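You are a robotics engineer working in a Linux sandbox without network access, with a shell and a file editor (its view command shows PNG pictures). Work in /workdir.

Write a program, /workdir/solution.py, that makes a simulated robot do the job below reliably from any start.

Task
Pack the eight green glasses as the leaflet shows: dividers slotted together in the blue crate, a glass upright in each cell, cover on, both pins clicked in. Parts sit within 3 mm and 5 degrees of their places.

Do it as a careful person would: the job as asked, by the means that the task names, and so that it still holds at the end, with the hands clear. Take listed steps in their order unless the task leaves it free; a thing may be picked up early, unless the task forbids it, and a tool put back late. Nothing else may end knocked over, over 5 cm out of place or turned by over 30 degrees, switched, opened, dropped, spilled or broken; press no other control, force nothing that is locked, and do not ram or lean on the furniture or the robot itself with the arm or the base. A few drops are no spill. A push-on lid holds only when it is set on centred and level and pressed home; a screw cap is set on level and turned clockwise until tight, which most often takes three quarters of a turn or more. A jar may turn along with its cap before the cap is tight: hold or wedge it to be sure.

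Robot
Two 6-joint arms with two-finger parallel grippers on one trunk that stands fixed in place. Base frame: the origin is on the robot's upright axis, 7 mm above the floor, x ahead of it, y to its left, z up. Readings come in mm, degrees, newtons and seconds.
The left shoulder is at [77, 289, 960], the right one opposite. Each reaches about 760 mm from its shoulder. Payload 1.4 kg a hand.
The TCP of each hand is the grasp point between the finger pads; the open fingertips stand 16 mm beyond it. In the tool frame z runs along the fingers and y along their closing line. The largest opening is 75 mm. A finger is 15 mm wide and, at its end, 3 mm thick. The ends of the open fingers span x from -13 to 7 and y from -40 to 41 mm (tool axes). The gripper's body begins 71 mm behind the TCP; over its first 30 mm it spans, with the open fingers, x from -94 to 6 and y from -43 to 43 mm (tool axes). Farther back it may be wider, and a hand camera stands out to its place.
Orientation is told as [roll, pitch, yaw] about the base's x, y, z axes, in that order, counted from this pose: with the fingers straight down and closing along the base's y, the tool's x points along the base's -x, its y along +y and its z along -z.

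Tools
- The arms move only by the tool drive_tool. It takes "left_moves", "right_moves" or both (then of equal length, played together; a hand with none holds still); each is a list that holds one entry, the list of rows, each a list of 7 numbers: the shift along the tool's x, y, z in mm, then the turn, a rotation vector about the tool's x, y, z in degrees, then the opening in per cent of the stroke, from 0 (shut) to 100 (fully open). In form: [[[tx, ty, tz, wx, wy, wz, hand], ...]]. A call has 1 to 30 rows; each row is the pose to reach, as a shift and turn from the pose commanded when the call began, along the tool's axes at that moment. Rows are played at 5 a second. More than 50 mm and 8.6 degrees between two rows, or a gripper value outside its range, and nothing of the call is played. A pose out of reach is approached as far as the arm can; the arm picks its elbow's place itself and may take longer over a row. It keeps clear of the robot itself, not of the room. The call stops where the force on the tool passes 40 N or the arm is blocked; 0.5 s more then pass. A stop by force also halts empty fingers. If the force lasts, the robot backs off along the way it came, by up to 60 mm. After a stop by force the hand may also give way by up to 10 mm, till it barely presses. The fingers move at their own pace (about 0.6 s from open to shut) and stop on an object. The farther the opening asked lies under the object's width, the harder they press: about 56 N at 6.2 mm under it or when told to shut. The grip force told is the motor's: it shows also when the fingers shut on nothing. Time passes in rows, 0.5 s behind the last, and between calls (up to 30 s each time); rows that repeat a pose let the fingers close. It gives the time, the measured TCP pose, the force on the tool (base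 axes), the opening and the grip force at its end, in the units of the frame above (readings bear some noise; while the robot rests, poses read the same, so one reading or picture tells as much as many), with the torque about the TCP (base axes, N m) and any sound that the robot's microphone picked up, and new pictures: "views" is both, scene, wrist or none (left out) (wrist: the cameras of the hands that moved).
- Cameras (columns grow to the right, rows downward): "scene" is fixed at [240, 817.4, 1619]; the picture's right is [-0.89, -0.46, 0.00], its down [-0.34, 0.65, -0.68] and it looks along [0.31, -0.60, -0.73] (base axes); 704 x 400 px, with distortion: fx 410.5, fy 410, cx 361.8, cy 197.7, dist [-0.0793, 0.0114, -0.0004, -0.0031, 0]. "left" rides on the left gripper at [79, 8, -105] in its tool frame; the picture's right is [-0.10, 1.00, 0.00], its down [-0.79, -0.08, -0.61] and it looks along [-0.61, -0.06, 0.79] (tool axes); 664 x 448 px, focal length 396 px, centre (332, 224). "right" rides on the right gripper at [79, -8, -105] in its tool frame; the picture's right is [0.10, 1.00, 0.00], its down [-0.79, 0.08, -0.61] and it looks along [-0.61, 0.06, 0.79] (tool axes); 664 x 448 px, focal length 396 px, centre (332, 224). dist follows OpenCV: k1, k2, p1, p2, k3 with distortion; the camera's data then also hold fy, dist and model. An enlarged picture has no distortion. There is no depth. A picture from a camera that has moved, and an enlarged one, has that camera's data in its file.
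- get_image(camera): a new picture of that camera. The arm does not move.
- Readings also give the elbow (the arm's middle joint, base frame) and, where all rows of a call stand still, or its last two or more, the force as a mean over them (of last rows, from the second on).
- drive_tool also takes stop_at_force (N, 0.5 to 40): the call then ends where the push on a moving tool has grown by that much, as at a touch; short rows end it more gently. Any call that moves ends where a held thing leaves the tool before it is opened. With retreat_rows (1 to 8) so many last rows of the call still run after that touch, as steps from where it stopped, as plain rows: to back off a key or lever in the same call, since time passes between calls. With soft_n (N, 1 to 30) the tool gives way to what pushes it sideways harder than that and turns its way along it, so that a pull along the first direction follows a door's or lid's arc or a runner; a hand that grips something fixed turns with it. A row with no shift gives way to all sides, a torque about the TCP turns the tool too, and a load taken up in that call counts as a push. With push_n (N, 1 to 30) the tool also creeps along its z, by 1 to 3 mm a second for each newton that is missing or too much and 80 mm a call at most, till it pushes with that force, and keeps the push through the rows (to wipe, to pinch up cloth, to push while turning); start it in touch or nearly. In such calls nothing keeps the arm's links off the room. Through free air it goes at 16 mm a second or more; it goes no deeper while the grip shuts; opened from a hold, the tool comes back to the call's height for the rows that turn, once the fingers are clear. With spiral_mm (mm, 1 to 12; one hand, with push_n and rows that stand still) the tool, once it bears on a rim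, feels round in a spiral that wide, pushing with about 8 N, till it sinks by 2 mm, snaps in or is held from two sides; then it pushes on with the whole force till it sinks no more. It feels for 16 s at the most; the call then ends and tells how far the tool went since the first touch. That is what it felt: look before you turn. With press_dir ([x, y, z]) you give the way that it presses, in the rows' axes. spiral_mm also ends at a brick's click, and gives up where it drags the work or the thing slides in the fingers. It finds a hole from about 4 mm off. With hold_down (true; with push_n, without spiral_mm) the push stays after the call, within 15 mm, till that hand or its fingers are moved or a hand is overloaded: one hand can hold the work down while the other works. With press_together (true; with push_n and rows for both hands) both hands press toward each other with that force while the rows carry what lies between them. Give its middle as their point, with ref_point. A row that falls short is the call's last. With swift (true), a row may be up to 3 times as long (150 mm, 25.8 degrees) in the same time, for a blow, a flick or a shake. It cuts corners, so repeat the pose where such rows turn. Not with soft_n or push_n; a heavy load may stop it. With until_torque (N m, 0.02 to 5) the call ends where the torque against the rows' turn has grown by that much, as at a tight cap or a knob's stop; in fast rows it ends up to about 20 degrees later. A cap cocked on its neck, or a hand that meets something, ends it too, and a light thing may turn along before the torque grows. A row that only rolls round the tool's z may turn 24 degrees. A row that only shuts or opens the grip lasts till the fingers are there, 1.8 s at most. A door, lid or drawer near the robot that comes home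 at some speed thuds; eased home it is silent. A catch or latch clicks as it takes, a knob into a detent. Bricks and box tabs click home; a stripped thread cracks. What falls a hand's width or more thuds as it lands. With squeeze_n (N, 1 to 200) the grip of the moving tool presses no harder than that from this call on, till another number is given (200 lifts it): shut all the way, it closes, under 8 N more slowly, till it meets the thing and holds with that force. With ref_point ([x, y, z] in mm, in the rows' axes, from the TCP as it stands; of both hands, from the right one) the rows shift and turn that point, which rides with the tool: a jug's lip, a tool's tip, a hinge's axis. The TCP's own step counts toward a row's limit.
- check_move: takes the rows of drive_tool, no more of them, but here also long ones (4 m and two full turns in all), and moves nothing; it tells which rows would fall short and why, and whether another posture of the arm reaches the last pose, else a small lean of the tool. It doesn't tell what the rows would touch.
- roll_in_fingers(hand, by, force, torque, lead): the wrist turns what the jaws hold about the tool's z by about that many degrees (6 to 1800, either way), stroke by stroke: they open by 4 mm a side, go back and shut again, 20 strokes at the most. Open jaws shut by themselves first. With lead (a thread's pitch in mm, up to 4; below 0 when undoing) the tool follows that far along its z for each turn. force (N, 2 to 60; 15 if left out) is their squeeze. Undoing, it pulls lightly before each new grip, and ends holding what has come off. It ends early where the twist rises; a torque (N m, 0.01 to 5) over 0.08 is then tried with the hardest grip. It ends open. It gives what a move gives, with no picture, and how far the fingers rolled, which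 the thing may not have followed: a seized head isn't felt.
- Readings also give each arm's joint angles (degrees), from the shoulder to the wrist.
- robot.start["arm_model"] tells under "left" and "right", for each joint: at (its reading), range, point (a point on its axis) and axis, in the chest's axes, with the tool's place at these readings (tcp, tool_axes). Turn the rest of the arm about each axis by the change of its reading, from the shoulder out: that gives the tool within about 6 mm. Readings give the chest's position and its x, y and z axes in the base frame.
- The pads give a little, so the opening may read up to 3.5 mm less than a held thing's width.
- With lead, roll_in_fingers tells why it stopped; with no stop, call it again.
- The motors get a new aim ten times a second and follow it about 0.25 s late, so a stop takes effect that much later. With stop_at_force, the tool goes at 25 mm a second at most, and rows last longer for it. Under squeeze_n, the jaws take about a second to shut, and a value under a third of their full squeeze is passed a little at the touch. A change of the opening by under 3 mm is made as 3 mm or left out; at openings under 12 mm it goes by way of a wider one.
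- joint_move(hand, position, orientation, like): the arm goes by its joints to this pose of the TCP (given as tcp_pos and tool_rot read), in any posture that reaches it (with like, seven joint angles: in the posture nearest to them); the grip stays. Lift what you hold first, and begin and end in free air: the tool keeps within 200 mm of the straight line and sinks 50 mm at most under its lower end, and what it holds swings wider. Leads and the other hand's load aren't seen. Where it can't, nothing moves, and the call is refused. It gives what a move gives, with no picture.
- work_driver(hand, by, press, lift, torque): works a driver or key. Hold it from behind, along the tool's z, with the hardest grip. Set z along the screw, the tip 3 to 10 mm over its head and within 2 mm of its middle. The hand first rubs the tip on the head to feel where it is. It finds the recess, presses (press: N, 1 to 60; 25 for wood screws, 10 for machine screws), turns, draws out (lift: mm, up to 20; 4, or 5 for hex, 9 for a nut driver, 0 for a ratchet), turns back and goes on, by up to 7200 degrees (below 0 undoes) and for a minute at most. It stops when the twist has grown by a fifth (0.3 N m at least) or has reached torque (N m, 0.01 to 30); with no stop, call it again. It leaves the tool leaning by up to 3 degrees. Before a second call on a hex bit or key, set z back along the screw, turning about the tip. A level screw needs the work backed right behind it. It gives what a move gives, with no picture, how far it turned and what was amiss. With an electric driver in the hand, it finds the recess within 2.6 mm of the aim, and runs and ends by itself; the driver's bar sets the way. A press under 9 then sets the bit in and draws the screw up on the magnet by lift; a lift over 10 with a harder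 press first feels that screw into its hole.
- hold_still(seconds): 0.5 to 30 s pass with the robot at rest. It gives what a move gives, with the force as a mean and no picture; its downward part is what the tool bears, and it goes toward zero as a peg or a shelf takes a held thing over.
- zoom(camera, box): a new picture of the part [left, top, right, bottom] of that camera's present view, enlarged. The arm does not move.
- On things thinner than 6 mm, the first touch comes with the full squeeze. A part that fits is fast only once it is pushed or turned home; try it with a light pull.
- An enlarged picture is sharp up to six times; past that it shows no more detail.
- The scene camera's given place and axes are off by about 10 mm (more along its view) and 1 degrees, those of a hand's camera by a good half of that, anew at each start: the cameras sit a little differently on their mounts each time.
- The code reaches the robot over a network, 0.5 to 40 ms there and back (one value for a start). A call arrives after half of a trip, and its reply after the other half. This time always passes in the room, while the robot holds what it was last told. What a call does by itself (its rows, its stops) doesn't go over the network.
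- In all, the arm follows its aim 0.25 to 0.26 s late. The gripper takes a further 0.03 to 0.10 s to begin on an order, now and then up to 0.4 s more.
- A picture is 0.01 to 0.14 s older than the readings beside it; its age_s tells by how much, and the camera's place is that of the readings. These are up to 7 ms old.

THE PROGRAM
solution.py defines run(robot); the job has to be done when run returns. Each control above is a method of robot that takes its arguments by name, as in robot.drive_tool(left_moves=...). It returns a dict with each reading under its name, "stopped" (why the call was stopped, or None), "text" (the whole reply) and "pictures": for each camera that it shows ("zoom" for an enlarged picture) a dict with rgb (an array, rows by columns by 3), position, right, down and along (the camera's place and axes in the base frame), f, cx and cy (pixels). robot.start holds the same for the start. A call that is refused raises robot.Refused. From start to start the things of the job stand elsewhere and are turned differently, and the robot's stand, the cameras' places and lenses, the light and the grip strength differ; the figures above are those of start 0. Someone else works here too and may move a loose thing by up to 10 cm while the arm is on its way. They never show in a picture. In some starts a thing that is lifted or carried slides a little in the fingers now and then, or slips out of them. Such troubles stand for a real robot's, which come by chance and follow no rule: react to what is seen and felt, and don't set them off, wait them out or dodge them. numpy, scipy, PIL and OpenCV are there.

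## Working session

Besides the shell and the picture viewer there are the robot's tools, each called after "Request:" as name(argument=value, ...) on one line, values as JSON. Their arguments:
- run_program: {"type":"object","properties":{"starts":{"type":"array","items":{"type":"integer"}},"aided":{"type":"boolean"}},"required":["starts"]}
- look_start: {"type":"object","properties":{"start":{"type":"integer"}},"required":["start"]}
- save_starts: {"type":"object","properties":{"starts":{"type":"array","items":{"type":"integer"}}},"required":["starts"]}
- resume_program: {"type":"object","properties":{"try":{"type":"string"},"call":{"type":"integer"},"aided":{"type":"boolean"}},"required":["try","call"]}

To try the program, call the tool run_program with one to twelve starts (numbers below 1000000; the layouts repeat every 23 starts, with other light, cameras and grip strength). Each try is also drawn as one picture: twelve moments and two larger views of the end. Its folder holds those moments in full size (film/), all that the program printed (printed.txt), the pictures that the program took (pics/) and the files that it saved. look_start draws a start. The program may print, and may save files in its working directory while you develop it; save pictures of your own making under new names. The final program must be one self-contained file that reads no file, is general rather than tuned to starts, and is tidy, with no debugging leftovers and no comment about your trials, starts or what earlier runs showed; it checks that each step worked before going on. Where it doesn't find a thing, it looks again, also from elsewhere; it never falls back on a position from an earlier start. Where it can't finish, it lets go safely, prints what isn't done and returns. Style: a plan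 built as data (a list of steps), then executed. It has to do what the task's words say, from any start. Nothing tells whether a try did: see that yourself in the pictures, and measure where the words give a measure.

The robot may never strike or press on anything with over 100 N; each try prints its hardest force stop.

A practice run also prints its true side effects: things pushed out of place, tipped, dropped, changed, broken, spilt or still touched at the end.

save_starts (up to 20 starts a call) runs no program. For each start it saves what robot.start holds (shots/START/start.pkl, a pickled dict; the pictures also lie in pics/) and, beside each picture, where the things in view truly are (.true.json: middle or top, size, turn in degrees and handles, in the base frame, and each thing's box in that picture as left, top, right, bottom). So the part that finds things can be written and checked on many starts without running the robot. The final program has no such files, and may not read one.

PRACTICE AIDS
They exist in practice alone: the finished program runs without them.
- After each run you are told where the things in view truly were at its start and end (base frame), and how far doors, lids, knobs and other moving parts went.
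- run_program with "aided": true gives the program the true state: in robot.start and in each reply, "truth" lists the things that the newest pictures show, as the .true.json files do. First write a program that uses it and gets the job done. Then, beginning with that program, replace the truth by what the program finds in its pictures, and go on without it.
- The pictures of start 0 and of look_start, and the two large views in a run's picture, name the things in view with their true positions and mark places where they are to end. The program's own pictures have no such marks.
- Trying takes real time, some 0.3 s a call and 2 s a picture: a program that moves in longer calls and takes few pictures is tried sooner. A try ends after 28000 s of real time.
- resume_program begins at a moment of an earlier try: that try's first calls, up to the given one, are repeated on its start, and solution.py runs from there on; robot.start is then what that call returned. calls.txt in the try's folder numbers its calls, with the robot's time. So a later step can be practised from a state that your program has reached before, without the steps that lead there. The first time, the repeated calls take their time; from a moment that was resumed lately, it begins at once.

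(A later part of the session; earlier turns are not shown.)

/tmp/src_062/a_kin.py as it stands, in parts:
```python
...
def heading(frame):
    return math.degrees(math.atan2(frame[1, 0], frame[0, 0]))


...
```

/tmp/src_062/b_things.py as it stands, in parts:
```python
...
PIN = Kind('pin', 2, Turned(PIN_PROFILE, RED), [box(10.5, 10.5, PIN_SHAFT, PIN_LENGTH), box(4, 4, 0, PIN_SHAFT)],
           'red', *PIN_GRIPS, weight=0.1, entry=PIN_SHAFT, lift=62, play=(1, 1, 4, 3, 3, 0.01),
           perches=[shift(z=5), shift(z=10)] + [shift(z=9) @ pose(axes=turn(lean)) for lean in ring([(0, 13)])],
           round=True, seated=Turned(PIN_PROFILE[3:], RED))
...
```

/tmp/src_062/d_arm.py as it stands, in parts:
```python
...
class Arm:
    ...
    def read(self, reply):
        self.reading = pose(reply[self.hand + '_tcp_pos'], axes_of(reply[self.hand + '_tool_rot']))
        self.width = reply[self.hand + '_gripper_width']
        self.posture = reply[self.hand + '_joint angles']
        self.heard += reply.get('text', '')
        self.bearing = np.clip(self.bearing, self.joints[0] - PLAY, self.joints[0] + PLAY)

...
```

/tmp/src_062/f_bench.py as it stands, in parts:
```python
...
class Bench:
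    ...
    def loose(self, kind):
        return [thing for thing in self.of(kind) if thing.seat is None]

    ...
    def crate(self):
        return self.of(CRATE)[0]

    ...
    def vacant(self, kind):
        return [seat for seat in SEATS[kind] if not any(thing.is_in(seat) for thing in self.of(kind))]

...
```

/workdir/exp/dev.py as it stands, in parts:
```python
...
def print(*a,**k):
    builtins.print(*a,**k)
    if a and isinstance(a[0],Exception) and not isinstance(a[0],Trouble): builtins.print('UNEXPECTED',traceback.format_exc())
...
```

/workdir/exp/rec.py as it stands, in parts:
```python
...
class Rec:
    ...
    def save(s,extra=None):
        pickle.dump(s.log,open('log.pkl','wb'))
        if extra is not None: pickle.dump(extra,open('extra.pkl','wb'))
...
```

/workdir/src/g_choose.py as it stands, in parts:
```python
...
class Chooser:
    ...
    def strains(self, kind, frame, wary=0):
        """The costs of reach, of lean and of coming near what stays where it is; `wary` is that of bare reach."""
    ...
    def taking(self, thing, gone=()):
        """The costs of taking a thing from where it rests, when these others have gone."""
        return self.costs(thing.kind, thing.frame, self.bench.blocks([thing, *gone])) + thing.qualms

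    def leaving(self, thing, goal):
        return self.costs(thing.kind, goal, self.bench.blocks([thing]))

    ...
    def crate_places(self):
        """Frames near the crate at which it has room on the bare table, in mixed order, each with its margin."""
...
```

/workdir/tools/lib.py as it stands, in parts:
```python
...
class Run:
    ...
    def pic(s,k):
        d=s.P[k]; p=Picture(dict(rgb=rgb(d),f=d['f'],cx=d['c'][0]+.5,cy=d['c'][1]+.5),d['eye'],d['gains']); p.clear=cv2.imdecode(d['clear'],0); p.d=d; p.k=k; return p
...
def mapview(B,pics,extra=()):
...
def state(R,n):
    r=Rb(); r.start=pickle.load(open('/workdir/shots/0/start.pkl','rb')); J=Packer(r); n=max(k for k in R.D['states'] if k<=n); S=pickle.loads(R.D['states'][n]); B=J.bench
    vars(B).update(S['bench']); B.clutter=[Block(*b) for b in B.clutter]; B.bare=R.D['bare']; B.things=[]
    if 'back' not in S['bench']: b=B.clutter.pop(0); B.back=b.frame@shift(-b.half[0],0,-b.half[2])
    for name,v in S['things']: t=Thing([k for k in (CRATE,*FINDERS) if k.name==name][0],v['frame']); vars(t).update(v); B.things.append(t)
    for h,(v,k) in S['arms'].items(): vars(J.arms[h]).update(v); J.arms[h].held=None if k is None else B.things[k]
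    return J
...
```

View /workdir/runs/071_start143/film.png

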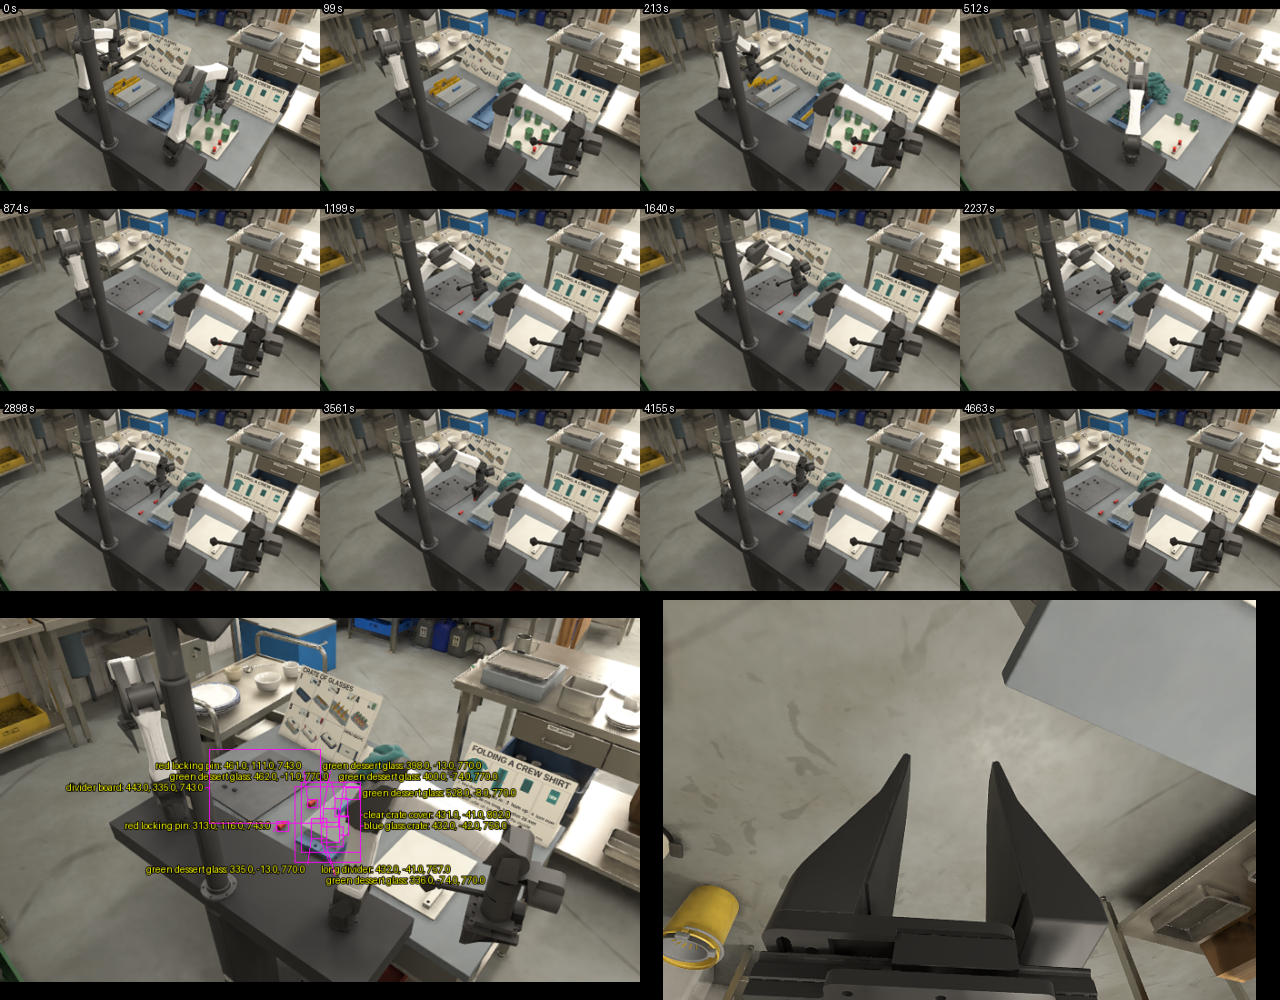

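```bash
cd /workdir && sed -n 393,480p runs/071_start143/out.txt | grep -v "  fit" | cut -c1-200; cat > /tmp/t1.py <<'E'
exec(open('/workdir/tools/lib.py').read())
R=Run('runs/071_start143')
J=state(R,86); B=J.bench; C=J.chooser
print('table',B.table,'crate',B.crate.frame[:3,3],heading(B.crate.frame))
pl=list(itertools.islice(C.crate_places(),700)); print(len(pl))
for f,m in pl[:20]: print(f[:3,3],heading(f),m)
print('taking',C.taking(B.crate).min())
mapview(B,[R.pic(k) for k in range(len(R.P)) if R.P[k]['n']<=86 and k>20]).save('view/a.png')
J=state(R,556); B=J.bench; C=J.chooser
for s in B.vacant(PIN):
    g=B.crate.frame@s; print(g[:3,3],'strain',C.strains(PIN,g).min((1,2)),'leaving',C.leaving(B.loose(PIN)[0],g).min((1,2)))
for b in B.clutter: print(b.frame[:3,3],b.half)
E
python3 /tmp/t1.py; cat src/f_bench.py
```

```text
[556 746s p177] CARRY pin 2 call 556 cpu 44
[559 753s p178] ROUTE call 559 cpu 45
[559 753s p178] TAKE right pin [ 306.9 -407.2  767.4] tilt 0 lean 45 cost 4.2 grip 18
[567 764s p180] take -> width 18.9 lag [-0.1  0.2 -0.3  0.2 -0.1  0.1]
[569 766s p181] see_held -> width 18.9 true-est [3.9 0.5 3.7] yaw 16.4 tilt 0/0.3
[569 766s p181] SET_DOWN [373.1 134.5 745.4]
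[571 772s p182] see_held -> width 18.9 true-est [-4.7 -4.2  2.9] yaw -8.9 tilt 87/77.2
[579 786s p183] ROUTE call 579 cpu 47
[580 793s p183] TAKE left pin [357.2 123.  745. ] tilt 88 lean 2 cost 0.3 grip 13
[590 805s p186] take -> width 17.2 lag [ 0.1  0.1  0.  -0.2  0.1 -0.1]
[592 807s p187] see_held -> width 17.2 true-est [-3.7 -1.5  1.9] yaw -44.1 tilt 87/86.0
[592 807s p187] SET_DOWN [337.  120.  745.4]
[594 809s p188] see_held -> width 17.2 true-est [-4.4 -1.9  1.5] yaw 39.6 tilt 88/86.8
[603 821s p189] ROUTE call 603 cpu 48
[603 821s p189] TAKE left pin [313.4 115.8 744.5] tilt 88 lean 2 cost 0.3 grip 13
[614 834s p192] take -> width 17.6 lag [-0.1  0.1 -0.4  0.2  0.1 -0.1]
[616 836s p193] see_held -> width 17.6 true-est [-3.5 -1.3  1.9] yaw 18.0 tilt 87/86.2
[616 836s p193] SET_DOWN [337.  120.  745.4]
[618 836s p194] see_held -> width 17.6 true-est [-3.9 -1.8  1.8] yaw 9.6 tilt 88/86.9
[626 847s p195] ROUTE call 626 cpu 50
[626 847s p195] TAKE left pin [313.7 120.8 744.2] tilt 88 lean 2 cost 0.3 grip 13
[634 858s p197] take -> width 17.6 lag [-0.   0.  -0.  -0.  -0.3  0. ]
[636 860s p198] see_held -> width 17.6 true-est [-4.3 -1.4  2.7] yaw 14.8 tilt 87/86.6
[636 860s p198] SET_DOWN [337.  120.  745.4]
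[638 861s p199] see_held -> width 17.6 true-est [-4.  -1.7  2.2] yaw 10.9 tilt 88/86.6
[644 870s p199] CARRY pin 2 call 644 cpu 51
[647 876s p200] ROUTE call 647 cpu 51
[647 876s p200] TAKE right pin [ 366.8 -408.   767.7] tilt 0 lean 45 cost 4.3 grip 18
[656 888s p202] take -> width 18.9 lag [-0.1  0.2  0.1 -0.2  0.1  0. ]
[658 890s p203] see_held -> width 18.9 true-est [4.8 0.4 3.9] yaw 21.4 tilt 2/0.8
[658 890s p203] SET_DOWN [445.  116.  745.4]
[660 896s p204] see_held -> width 18.9 true-est [-5.9 -0.2 -0.9] yaw 7.2 tilt 87/87.1
[669 916s p205] ROUTE call 669 cpu 53
[669 916s p205] TAKE left pin [421.4 123.5 746. ] tilt 87 lean 3 cost 0.3 grip 13
[677 927s p207] take -> width 17.4 lag [-0.1  0.3 -0.2  0.3 -0.  -0.1]
[679 929s p208] see_held -> width 17.4 true-est [-4.3 -0.9  1.5] yaw 4.8 tilt 88/86.7
[679 929s p208] SET_DOWN [485.  116.  745.4]
[681 930s p209] see_held -> width 17.4 true-est [-5.6  0.2  2.3] yaw 0.2 tilt 88/87.3
[690 943s p210] ROUTE call 690 cpu 55
[690 943s p210] TAKE left pin [468.8 115.2 746. ] tilt 88 lean 2 cost 0.4 grip 13
[699 955s p212] take -> width 17.6 lag [-0.1  0.1  0.2 -0.  -0.   0.1]
[701 957s p213] see_held -> width 17.6 true-est [-6.7  0.6  1. ] yaw 6.7 tilt 87/86.3
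[701 957s p213] SET_DOWN [485.  116.  745.4]
[703 958s p214] see_held -> width 17.6 true-est [-6.2  0.7  1.5] yaw 6.6 tilt 87/86.5
[711 969s p215] ROUTE call 711 cpu 56
[711 969s p215] TAKE left pin [468.3 114.9 745.5] tilt 88 lean 2 cost 0.4 grip 13
[723 983s p218] take -> width 17.6 lag [-0.1 -0.2  0.2 -0.4  0.1 -0.3]
[725 985s p219] see_held -> width 17.6 true-est [-5.1  0.7  1.5] yaw 5.4 tilt 87/85.9
[725 985s p219] SET_DOWN [485.  116.  745.4]
[727 986s p220] see_held -> width 17.6 true-est [-6.3  1.5  2. ] yaw 5.3 tilt 87/86.4
[735 996s p220] CARRY pin 2 call 735 cpu 57
[737 998s p221] ROUTE call 737 cpu 58
[737 998s p221] TAKE left pin [468.3 115.2 745.5] tilt 88 lean 2 cost 0.4 grip 13
table 736.8452767684959 crate [431.37 -36.01 736.85] 1.8309046299884704
6
[372.   -84.   736.85] 12.0 2.2458947166530976
[404.   -84.   736.85] -168.0 7.059071535836367
[404.   -84.   736.85] 12.0 7.059071535836331
[372.   -84.   736.85] -168.0 2.2458947166530834
[388.   -84.   736.85] -168.0 2.8313894327599236
[388.   -84.   736.85] 12.0 2.831389432759938
taking 0.24703025315801258
[278.86 -42.09 760.45] strain [0.24 0.26] leaving [  4.45 100.  ]
[583.47 -31.37 761.26] strain [1.08 0.98] leaving [100. 100.]
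[618.   -46.   766.85] [ 12. 104.  30.]
[644.   -42.   766.85] [ 14. 116.  30.]
[672.   -36.   766.85] [ 14. 114.  30.]
[700.   -34.   766.85] [ 14. 104.  30.]
[728.   -32.   766.85] [ 14. 106.  30.]
[756.   -26.   766.85] [14. 92. 30.]
[784.   -36.   766.85] [14. 78. 30.]
[812.   -28.   766.85] [14. 62. 30.]
[840.   -36.   766.85] [14. 38. 30.]
[ 868.   -228.    766.85] [ 14. 202.  30.]
[ 892.   -412.    766.85] [10. 18. 30.]
[644.   -40.   799.35] [14.  90.  62.5]
[672.   -36.   799.35] [14.  90.  62.5]
[700.   -34.   799.35] [14.  80.  62.5]
[728.   -32.   799.35] [14.  82.  62.5]
[756.   -26.   799.35] [14.  68.  62.5]
[784.   -36.   799.35] [14.  54.  62.5]
[812.   -30.   799.35] [14.  36.  62.5]
[836.   -36.   799.35] [10.  14.  62.5]

# ---------------------------------------------------------------- the bench and the ways over it

Block = namedtuple('Block', 'frame half round skin', defaults=(0.0,))


def block(frame, low, high, is_round=False):
    low, high = np.array(low, float), np.array(high, float)
    return Block(frame @ pose((low + high) / 2), (high - low) / 2, is_round)


def blocks_of(kind, frame):
    return [block(frame, low, high, kind.round) for low, high in kind.bulk]


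ROBOT_TOP = block(np.eye(4), (-100, -435, 800), (146, 435, 895))._replace(skin=26.0)


def gaps(blocks, balls):
    """For each group of balls (x, y, z, radius), its distance from the nearest block."""
    points = np.ascontiguousarray(balls[..., :3].reshape(-1, 3).T)
    least = np.full(points.shape[1], 200.0)
    frames = np.reshape([part.frame for part in blocks], (-1, 4, 4))
    halves = np.reshape([part.half for part in blocks], (-1, 3))
    apart = np.maximum(points.min(1) - frames[:, :3, 3], frames[:, :3, 3] - points.max(1))
    near = (apart < np.einsum('nij,nj->ni', abs(frames[:, :3, :3]), halves) + 80).all(1)
    for frame, half, is_round, skin in itertools.compress(blocks, near):
        beyond = abs(frame[:3, :3].T @ (points - frame[:3, 3:]))
        if is_round:
            beyond[0], beyond[1] = np.sqrt(beyond[0] ** 2 + beyond[1] ** 2), 0
        beyond -= half[:, None]
        least = np.minimum(least, np.sqrt((np.maximum(beyond, 0) ** 2).sum(0)) + np.minimum(beyond.max(0), 0) - skin)
    return (least.reshape(balls.shape[:-1]) - balls[..., 3]).min(-1)


def balls_at(frames, balls):
    """The balls as they lie at each of many frames."""
    points = balls[..., :3] @ frames[:, :3, :3].transpose(0, 2, 1) + frames[:, None, :3, 3]
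    return np.concatenate([points, np.broadcast_to(balls[..., 3:], points.shape[:2] + (1,))], -1)


def as_balls(points, radius=0.0):
    return np.c_[points, np.full(len(points), radius)]


def wrist_balls(hand, tools):
    palm = tools[:, :3, 3] - TOOL_SIDE * tools[:, :3, 0] - TOOL_LENGTH * tools[:, :3, 2]
    return as_balls(palm - 62 * unit(np.cross(np.cross(UP, palm - ARM_FOOT[hand]), tools[:, :3, 2])), 38)[:, None]


class Bench:
    """What is known of the table and the things on it."""

    def __init__(self):
        self.table = ARM_FOOT['left'][2] - 220.0  # only to aim the first looks; then it is measured
        self.things = []
        self.clutter, self.back = [], np.eye(4)
        self.fallen = {}  # for each kind, from where the last thing fell
        self.stood, self.spots = [], []  # on the boards: where glasses stood, and where things can be set down
        self.bare = np.zeros(COARSE.xy.shape[:2])  # how far the table is bare around each cell
        self.unseen(480.0)

    def unseen(self, middle):
        """Until the things are found, the hands keep well over the table and away from its back."""
        self.clutter = [block(shift(z=self.table), (150, -900, 0), (1000, 900, 95))]
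        self.back = shift(middle + 170, 0, self.table)

    def of(self, *kinds):
        return [thing for thing in self.things if thing.kind in kinds]

    def missing(self, kind):
        return kind.count - len(self.of(kind))

    def loose(self, kind):
        return [thing for thing in self.of(kind) if thing.seat is None]

    @property
    def crate(self):
        return self.of(CRATE)[0]

    @property
    def packed(self):
        return [thing for thing in self.things if thing.seat is not None]

    def vacant(self, kind):
        return [seat for seat in SEATS[kind] if not any(thing.is_in(seat) for thing in self.of(kind))]

    def strays(self, kind):
        """The things of this kind that are in or on the crate, but not properly in a seat."""
        return [thing for thing in self.of(kind) if not any(thing.is_in(seat) for seat in SEATS[kind])
                and (abs(apply(inverse(self.crate.frame), thing.middle)[:2]) < [CRATE_LENGTH, CRATE_WIDTH]).all()]

    def crate_shape(self):
        """What shows of the crate as it is packed by now."""
        if not self.packed:
            return EMPTY_CRATE
        covers = [placed(COVER.shape, thing.seat) for thing in self.packed if thing.kind is COVER]
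        dividers = [placed(thing.kind.seated, thing.seat) for thing in self.packed if thing.kind in (LONG, SHORT)]
        return together([CRATE_FLANGES, *covers] if covers else [CRATE_RIM, *dividers])

    def set_crate(self, frame):
        self.crate.frame = facing(frame, self.crate.frame)
        for thing in self.packed:
            thing.frame = self.crate.frame @ thing.seat

    def vacate(self, thing):
        """Notes where a board is flat, as a thing is lifted off it."""
        height = thing.frame[2, 3] - self.table - BOARD
        if tilt(thing.frame) < 3 and abs(height) < 3.5:
            frame = shift(z=-height) @ levelled(thing.frame)
            if thing.kind is COVER:
                self.spots += list(apply(frame, lattice(*box(100, 25, 0, 0), 50)))
            if thing.kind is GLASS:
                self.spots += [(frame[:3, 3] + a + b) / 3 for a, b in itertools.combinations(self.stood, 2)]
                self.stood.append(frame[:3, 3])

    def lose(self, thing, frame):
        """Notes that a thing has fallen from this frame."""
        if thing.kind is CRATE:
            self.set_crate(shift(z=self.table - frame[2, 3]) @ levelled(frame))
        else:
            self.things.remove(thing)
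        self.fallen[thing.kind] = apply(frame, thing.kind.middle)

    @property
    def scenery(self):
        """What stands at the back is not known, so the hands keep out of there, but for a bay where a thing has rolled."""
        places = apply(inverse(self.back), np.reshape([thing.middle for thing in self.things], (-1, 3)))
        bay = places[places[:, 0] > -60] + [60, 0, 0]
        parts = [(bay[:, 0].max(), -1200, 1200), (0, -1200, bay[:, 1].min() - 160),
                 (0, bay[:, 1].max() + 160, 1200)] if len(bay) else [(0, -1200, 1200)]
        return self.clutter + [block(self.back, (front, right, 0), (900, left, 330)) for front, right, left in parts]

    @property
    def fixed(self):
        return [ROBOT_TOP, block(shift(z=self.table), (100, -1000, -40), (1200, 1000, 0))] + self.scenery

    def headroom(self, balls):
        """How far each group of balls stays from what is fixed; where the table is not bare, a board may lie on it."""
        ground = self.table + BOARD * (COARSE.at(self.bare, balls) < 10)
        return np.minimum(gaps(self.fixed, balls), (balls[..., 2] - balls[..., 3] - ground).min(-1)) - 1

    def blocks(self, skip=()):
        if any(thing and thing.kind is CRATE for thing in skip):
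            skip = [*skip, *self.packed]
        return [part for thing in self.things if thing not in skip for part in blocks_of(thing.kind, thing.frame)]

    def clearance(self, arm, tools):
        """How far hand, wrist and load stay from everything else at each of these poses."""
        balls = gripper_balls(max(arm.width, arm.opening))
        if arm.held:
            balls = np.r_[balls, as_balls(apply(arm.hold, arm.held.kind.hull))]
        return gaps(self.fixed + self.blocks([arm.held]),
                    np.concatenate([balls_at(tools, balls), wrist_balls(arm.hand, tools)], 1))

    def travel(self, arm, goal):
        """Takes the hand to a true pose, in an arc over whatever is in the way."""
        start, end = backward(arm.hand, arm.aim)[0], arm.joints_for(goal)
        time = np.linspace(0, 1, 41)[:, None]
        options = []
        for arc in (0, 4, 9, 15, 23):
            share = np.clip((time - 0.1) / 0.8, 0, 1) if arc else time
            rise = np.sin(np.pi / 2 * np.clip(3 * np.minimum(time, 1 - time), 0, 1))
            way = start + (end - start) * share ** 2 * (3 - 2 * share) + arc * rise * [0, -1, 0, 1, 0, 0]
            way = np.clip(way, np.minimum(JOINT_LOW, np.minimum(start, end)), np.maximum(JOINT_HIGH, np.maximum(start, end)))
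            tools = np.array([arm.tool_at(joints) for joints in way])
            free = self.clearance(arm, tools)
            gone = np.r_[0, np.cumsum(np.linalg.norm(np.diff(tools[:, :3, 3], axis=0), axis=1))]
            wanted = np.minimum(22, np.minimum(free[0] + 0.3 * gone, free[-1] + 0.3 * (gone[-1] - gone)) - 3)
            options.append(((wanted - free).max(), arc, way, tools))
            if options[-1][0] <= 0:
                break
        _, _, way, tools = min(options, key=lambda option: option[0] + 0.1 * option[1])
        steps = np.array([difference(a, b) for a, b in zip(tools, tools[1:])])
        rows = np.maximum(np.linalg.norm(steps[:, :3], axis=1) / (30 if arm.held else 42),
                          np.linalg.norm(steps[:, 3:], axis=1) / 8)
        rows = np.r_[0, np.cumsum(rows + 1e-6)]
        arm.follow([[np.interp(share * rows[-1], rows, joint) for joint in way.T] for share in eased(rows[-1])]
                   + [end])

    def views(self, arm, points, distances, direction=UP, leans=(0, 12, 24, 36), pixel=(0, -95)):
        """Free tool poses that look at the points: the poses, their joints, the share seen and the lean."""
        target = np.mean(points, 0)
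        sight = unit([*pixel, 396.0])
        aiming = pose(axes=Rotation.align_vectors([-UP], [sight])[0].as_matrix()) @ inverse(arm.mount)
        base = pose(target, Rotation.align_vectors([unit(direction)], [UP])[0].as_matrix())
        rolls = np.array([spin(z=roll) for roll in range(0, 360, 15)])
        seats = [(lean, base @ spin(z=around) @ spin(y=lean) @ shift(z=distance)) for distance in distances
                 for lean in leans for around in range(0, 360, 45 if lean else 360)]
        tools = np.concatenate([seat @ rolls @ aiming for _, seat in seats])
        lean = np.repeat([lean for lean, _ in seats], len(rolls))
        joints, room = arm.reach(tools)
        good = np.flatnonzero((room > 4) & (abs(joints[:, 0]) < 95) & (joints[:, 1] > -25) & (joints[:, 2] < 140))
        if len(good):
            good = good[self.clearance(arm, tools[good]) > 22]
        return tools[good], joints[good], self.shares(arm, tools[good], points), lean[good]

    @staticmethod
    def shares(arm, tools, points):
        """How many of the points the hand's camera sees from each of these poses."""
        blank = Picture({'rgb': np.zeros((448, 664, 3), np.uint8), 'f': 396.0, 'cx': 332, 'cy': 224}, arm.mount, 1)
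        load = [apply(arm.hold, arm.held.kind.opaque)] if arm.held else []
        blank.hide(gripper_hulls(arm.width if arm.held else arm.opening) + load, 12)
        blank.clear[:14] = 0
        return blank.sees((points - tools[:, None, :3, 3]) @ tools[:, :3, :3]).mean(-1)

    def look(self, arm, points, distances, direction=UP, **options):
        """A picture of the points from the handiest place that shows them well."""
        tools, joints, share, lean = self.views(arm, points, distances, direction, **options)
        if not len(tools):
            raise Trouble(f'the {arm.hand} hand finds no place to look from')
        self.travel(arm, tools[np.argmin(0.3 * lean - 60 * share + 0.08 * abs(joints - arm.joints).max(1))])
        return arm.picture()

    def peek(self, arm, tool, points, aside=0):
        """A picture of the points from near this pose, or so far to its side, with the hand turned as it is there."""
        shifts = np.array([(x, y, z) for x in range(-160, 161, 32) for y in range(-160, 161, 32) for z in (0, 40)])
        tools = np.array([pose(offset) for offset in shifts]) @ tool
        merit = 600 * np.minimum(self.shares(arm, tools, points), 0.7) - np.linalg.norm(shifts, axis=1)
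        merit += 2 * np.minimum(abs(shifts @ tool[:3, 1]), aside)
        merit -= 1000 * (arm.reach(tools)[1] < 0.5) + 20 * np.maximum(12 - self.clearance(arm, tools), 0)
        self.travel(arm, tools[merit.argmax()])
        return arm.picture()

    def map_table(self, albums):
        """Finds from each hand's pictures where the table is bare, and where a cloth lies on it."""
        def beside(thing):
            return (abs(apply(inverse(levelled(thing.frame)), COARSE.level(0))[..., :2]) - thing.kind.hull.max(0)[:2]).max(-1)

        around = beside(self.crate)
        bare, cloth = np.zeros((2,) + around.shape)
        for pictures in albums:
            flats = []
            for picture in pictures:
                teal, seen = COARSE.flatten(picture, mask(picture, 'teal'), self.table + 30)
                cloth += teal - 0.5 * seen
                red, green, blue = cv2.split(cv2.log(cv2.GaussianBlur(as_float(picture), (0, 0), 1.5) + 10))
                crate, seen = COARSE.flatten(picture, mask(picture, 'blue'), self.table)
                tints = [COARSE.flatten(picture, image, self.table)[0] for image in (blue - red, blue - green, -green)]
                flats.append((np.stack(tints, -1), (seen > 0.99) & (crate < 0.01)))
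            usual = np.median(np.concatenate([flat[seen & (around > 4) & (around < 40)] for flat, seen in flats]), 0)
            for flat, seen in flats:
                bare += seen * ((abs(flat - usual - [0.05, 0.03, 0.1]) < [0.1, 0.065, 0.4]).all(-1) - 0.45)
        bare = ndimage.binary_closing(ndimage.binary_opening(bare > 0) | (around < 4), iterations=2)
        for thing in self.of(COVER, LONG, SHORT):  # their board is nearly of the table's colour
            bare &= beside(thing) > (18 if thing.kind is COVER else 60)
        labels, _ = ndimage.label(bare)
        self.bare = ndimage.distance_transform_edt(labels == labels.flat[around.argmin()]) * COARSE.cell
        cloth = ndimage.binary_opening(ndimage.binary_closing(cloth > 0, iterations=3), iterations=4)
        self.clutter, self.back = [], self.behind_things()
        for heap, height in ((cloth, 60), (ndimage.binary_erosion(cloth, iterations=6), 125)):
            for row in range(0, len(heap), 7):
                for part in ndimage.find_objects(np.uint8(heap[row:row + 7])):
                    cells = COARSE.xy[row:row + 7][part]
                    self.clutter.append(block(shift(z=self.table), (*cells[0, 0] - 2, 0), (*cells[-1, -1] + 2, height)))

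    def behind_things(self):
        yaw = np.median([wrap(heading(thing.frame), 180) for thing in self.of(LONG, SHORT, COVER)] or [0])
        frame = shift(z=self.table) @ spin(z=yaw)
        depth = max(apply(inverse(frame), thing.hull)[:, 0].max() for thing in self.of(CRATE, COVER, LONG, GLASS))
        return frame @ shift(depth + 65)
```

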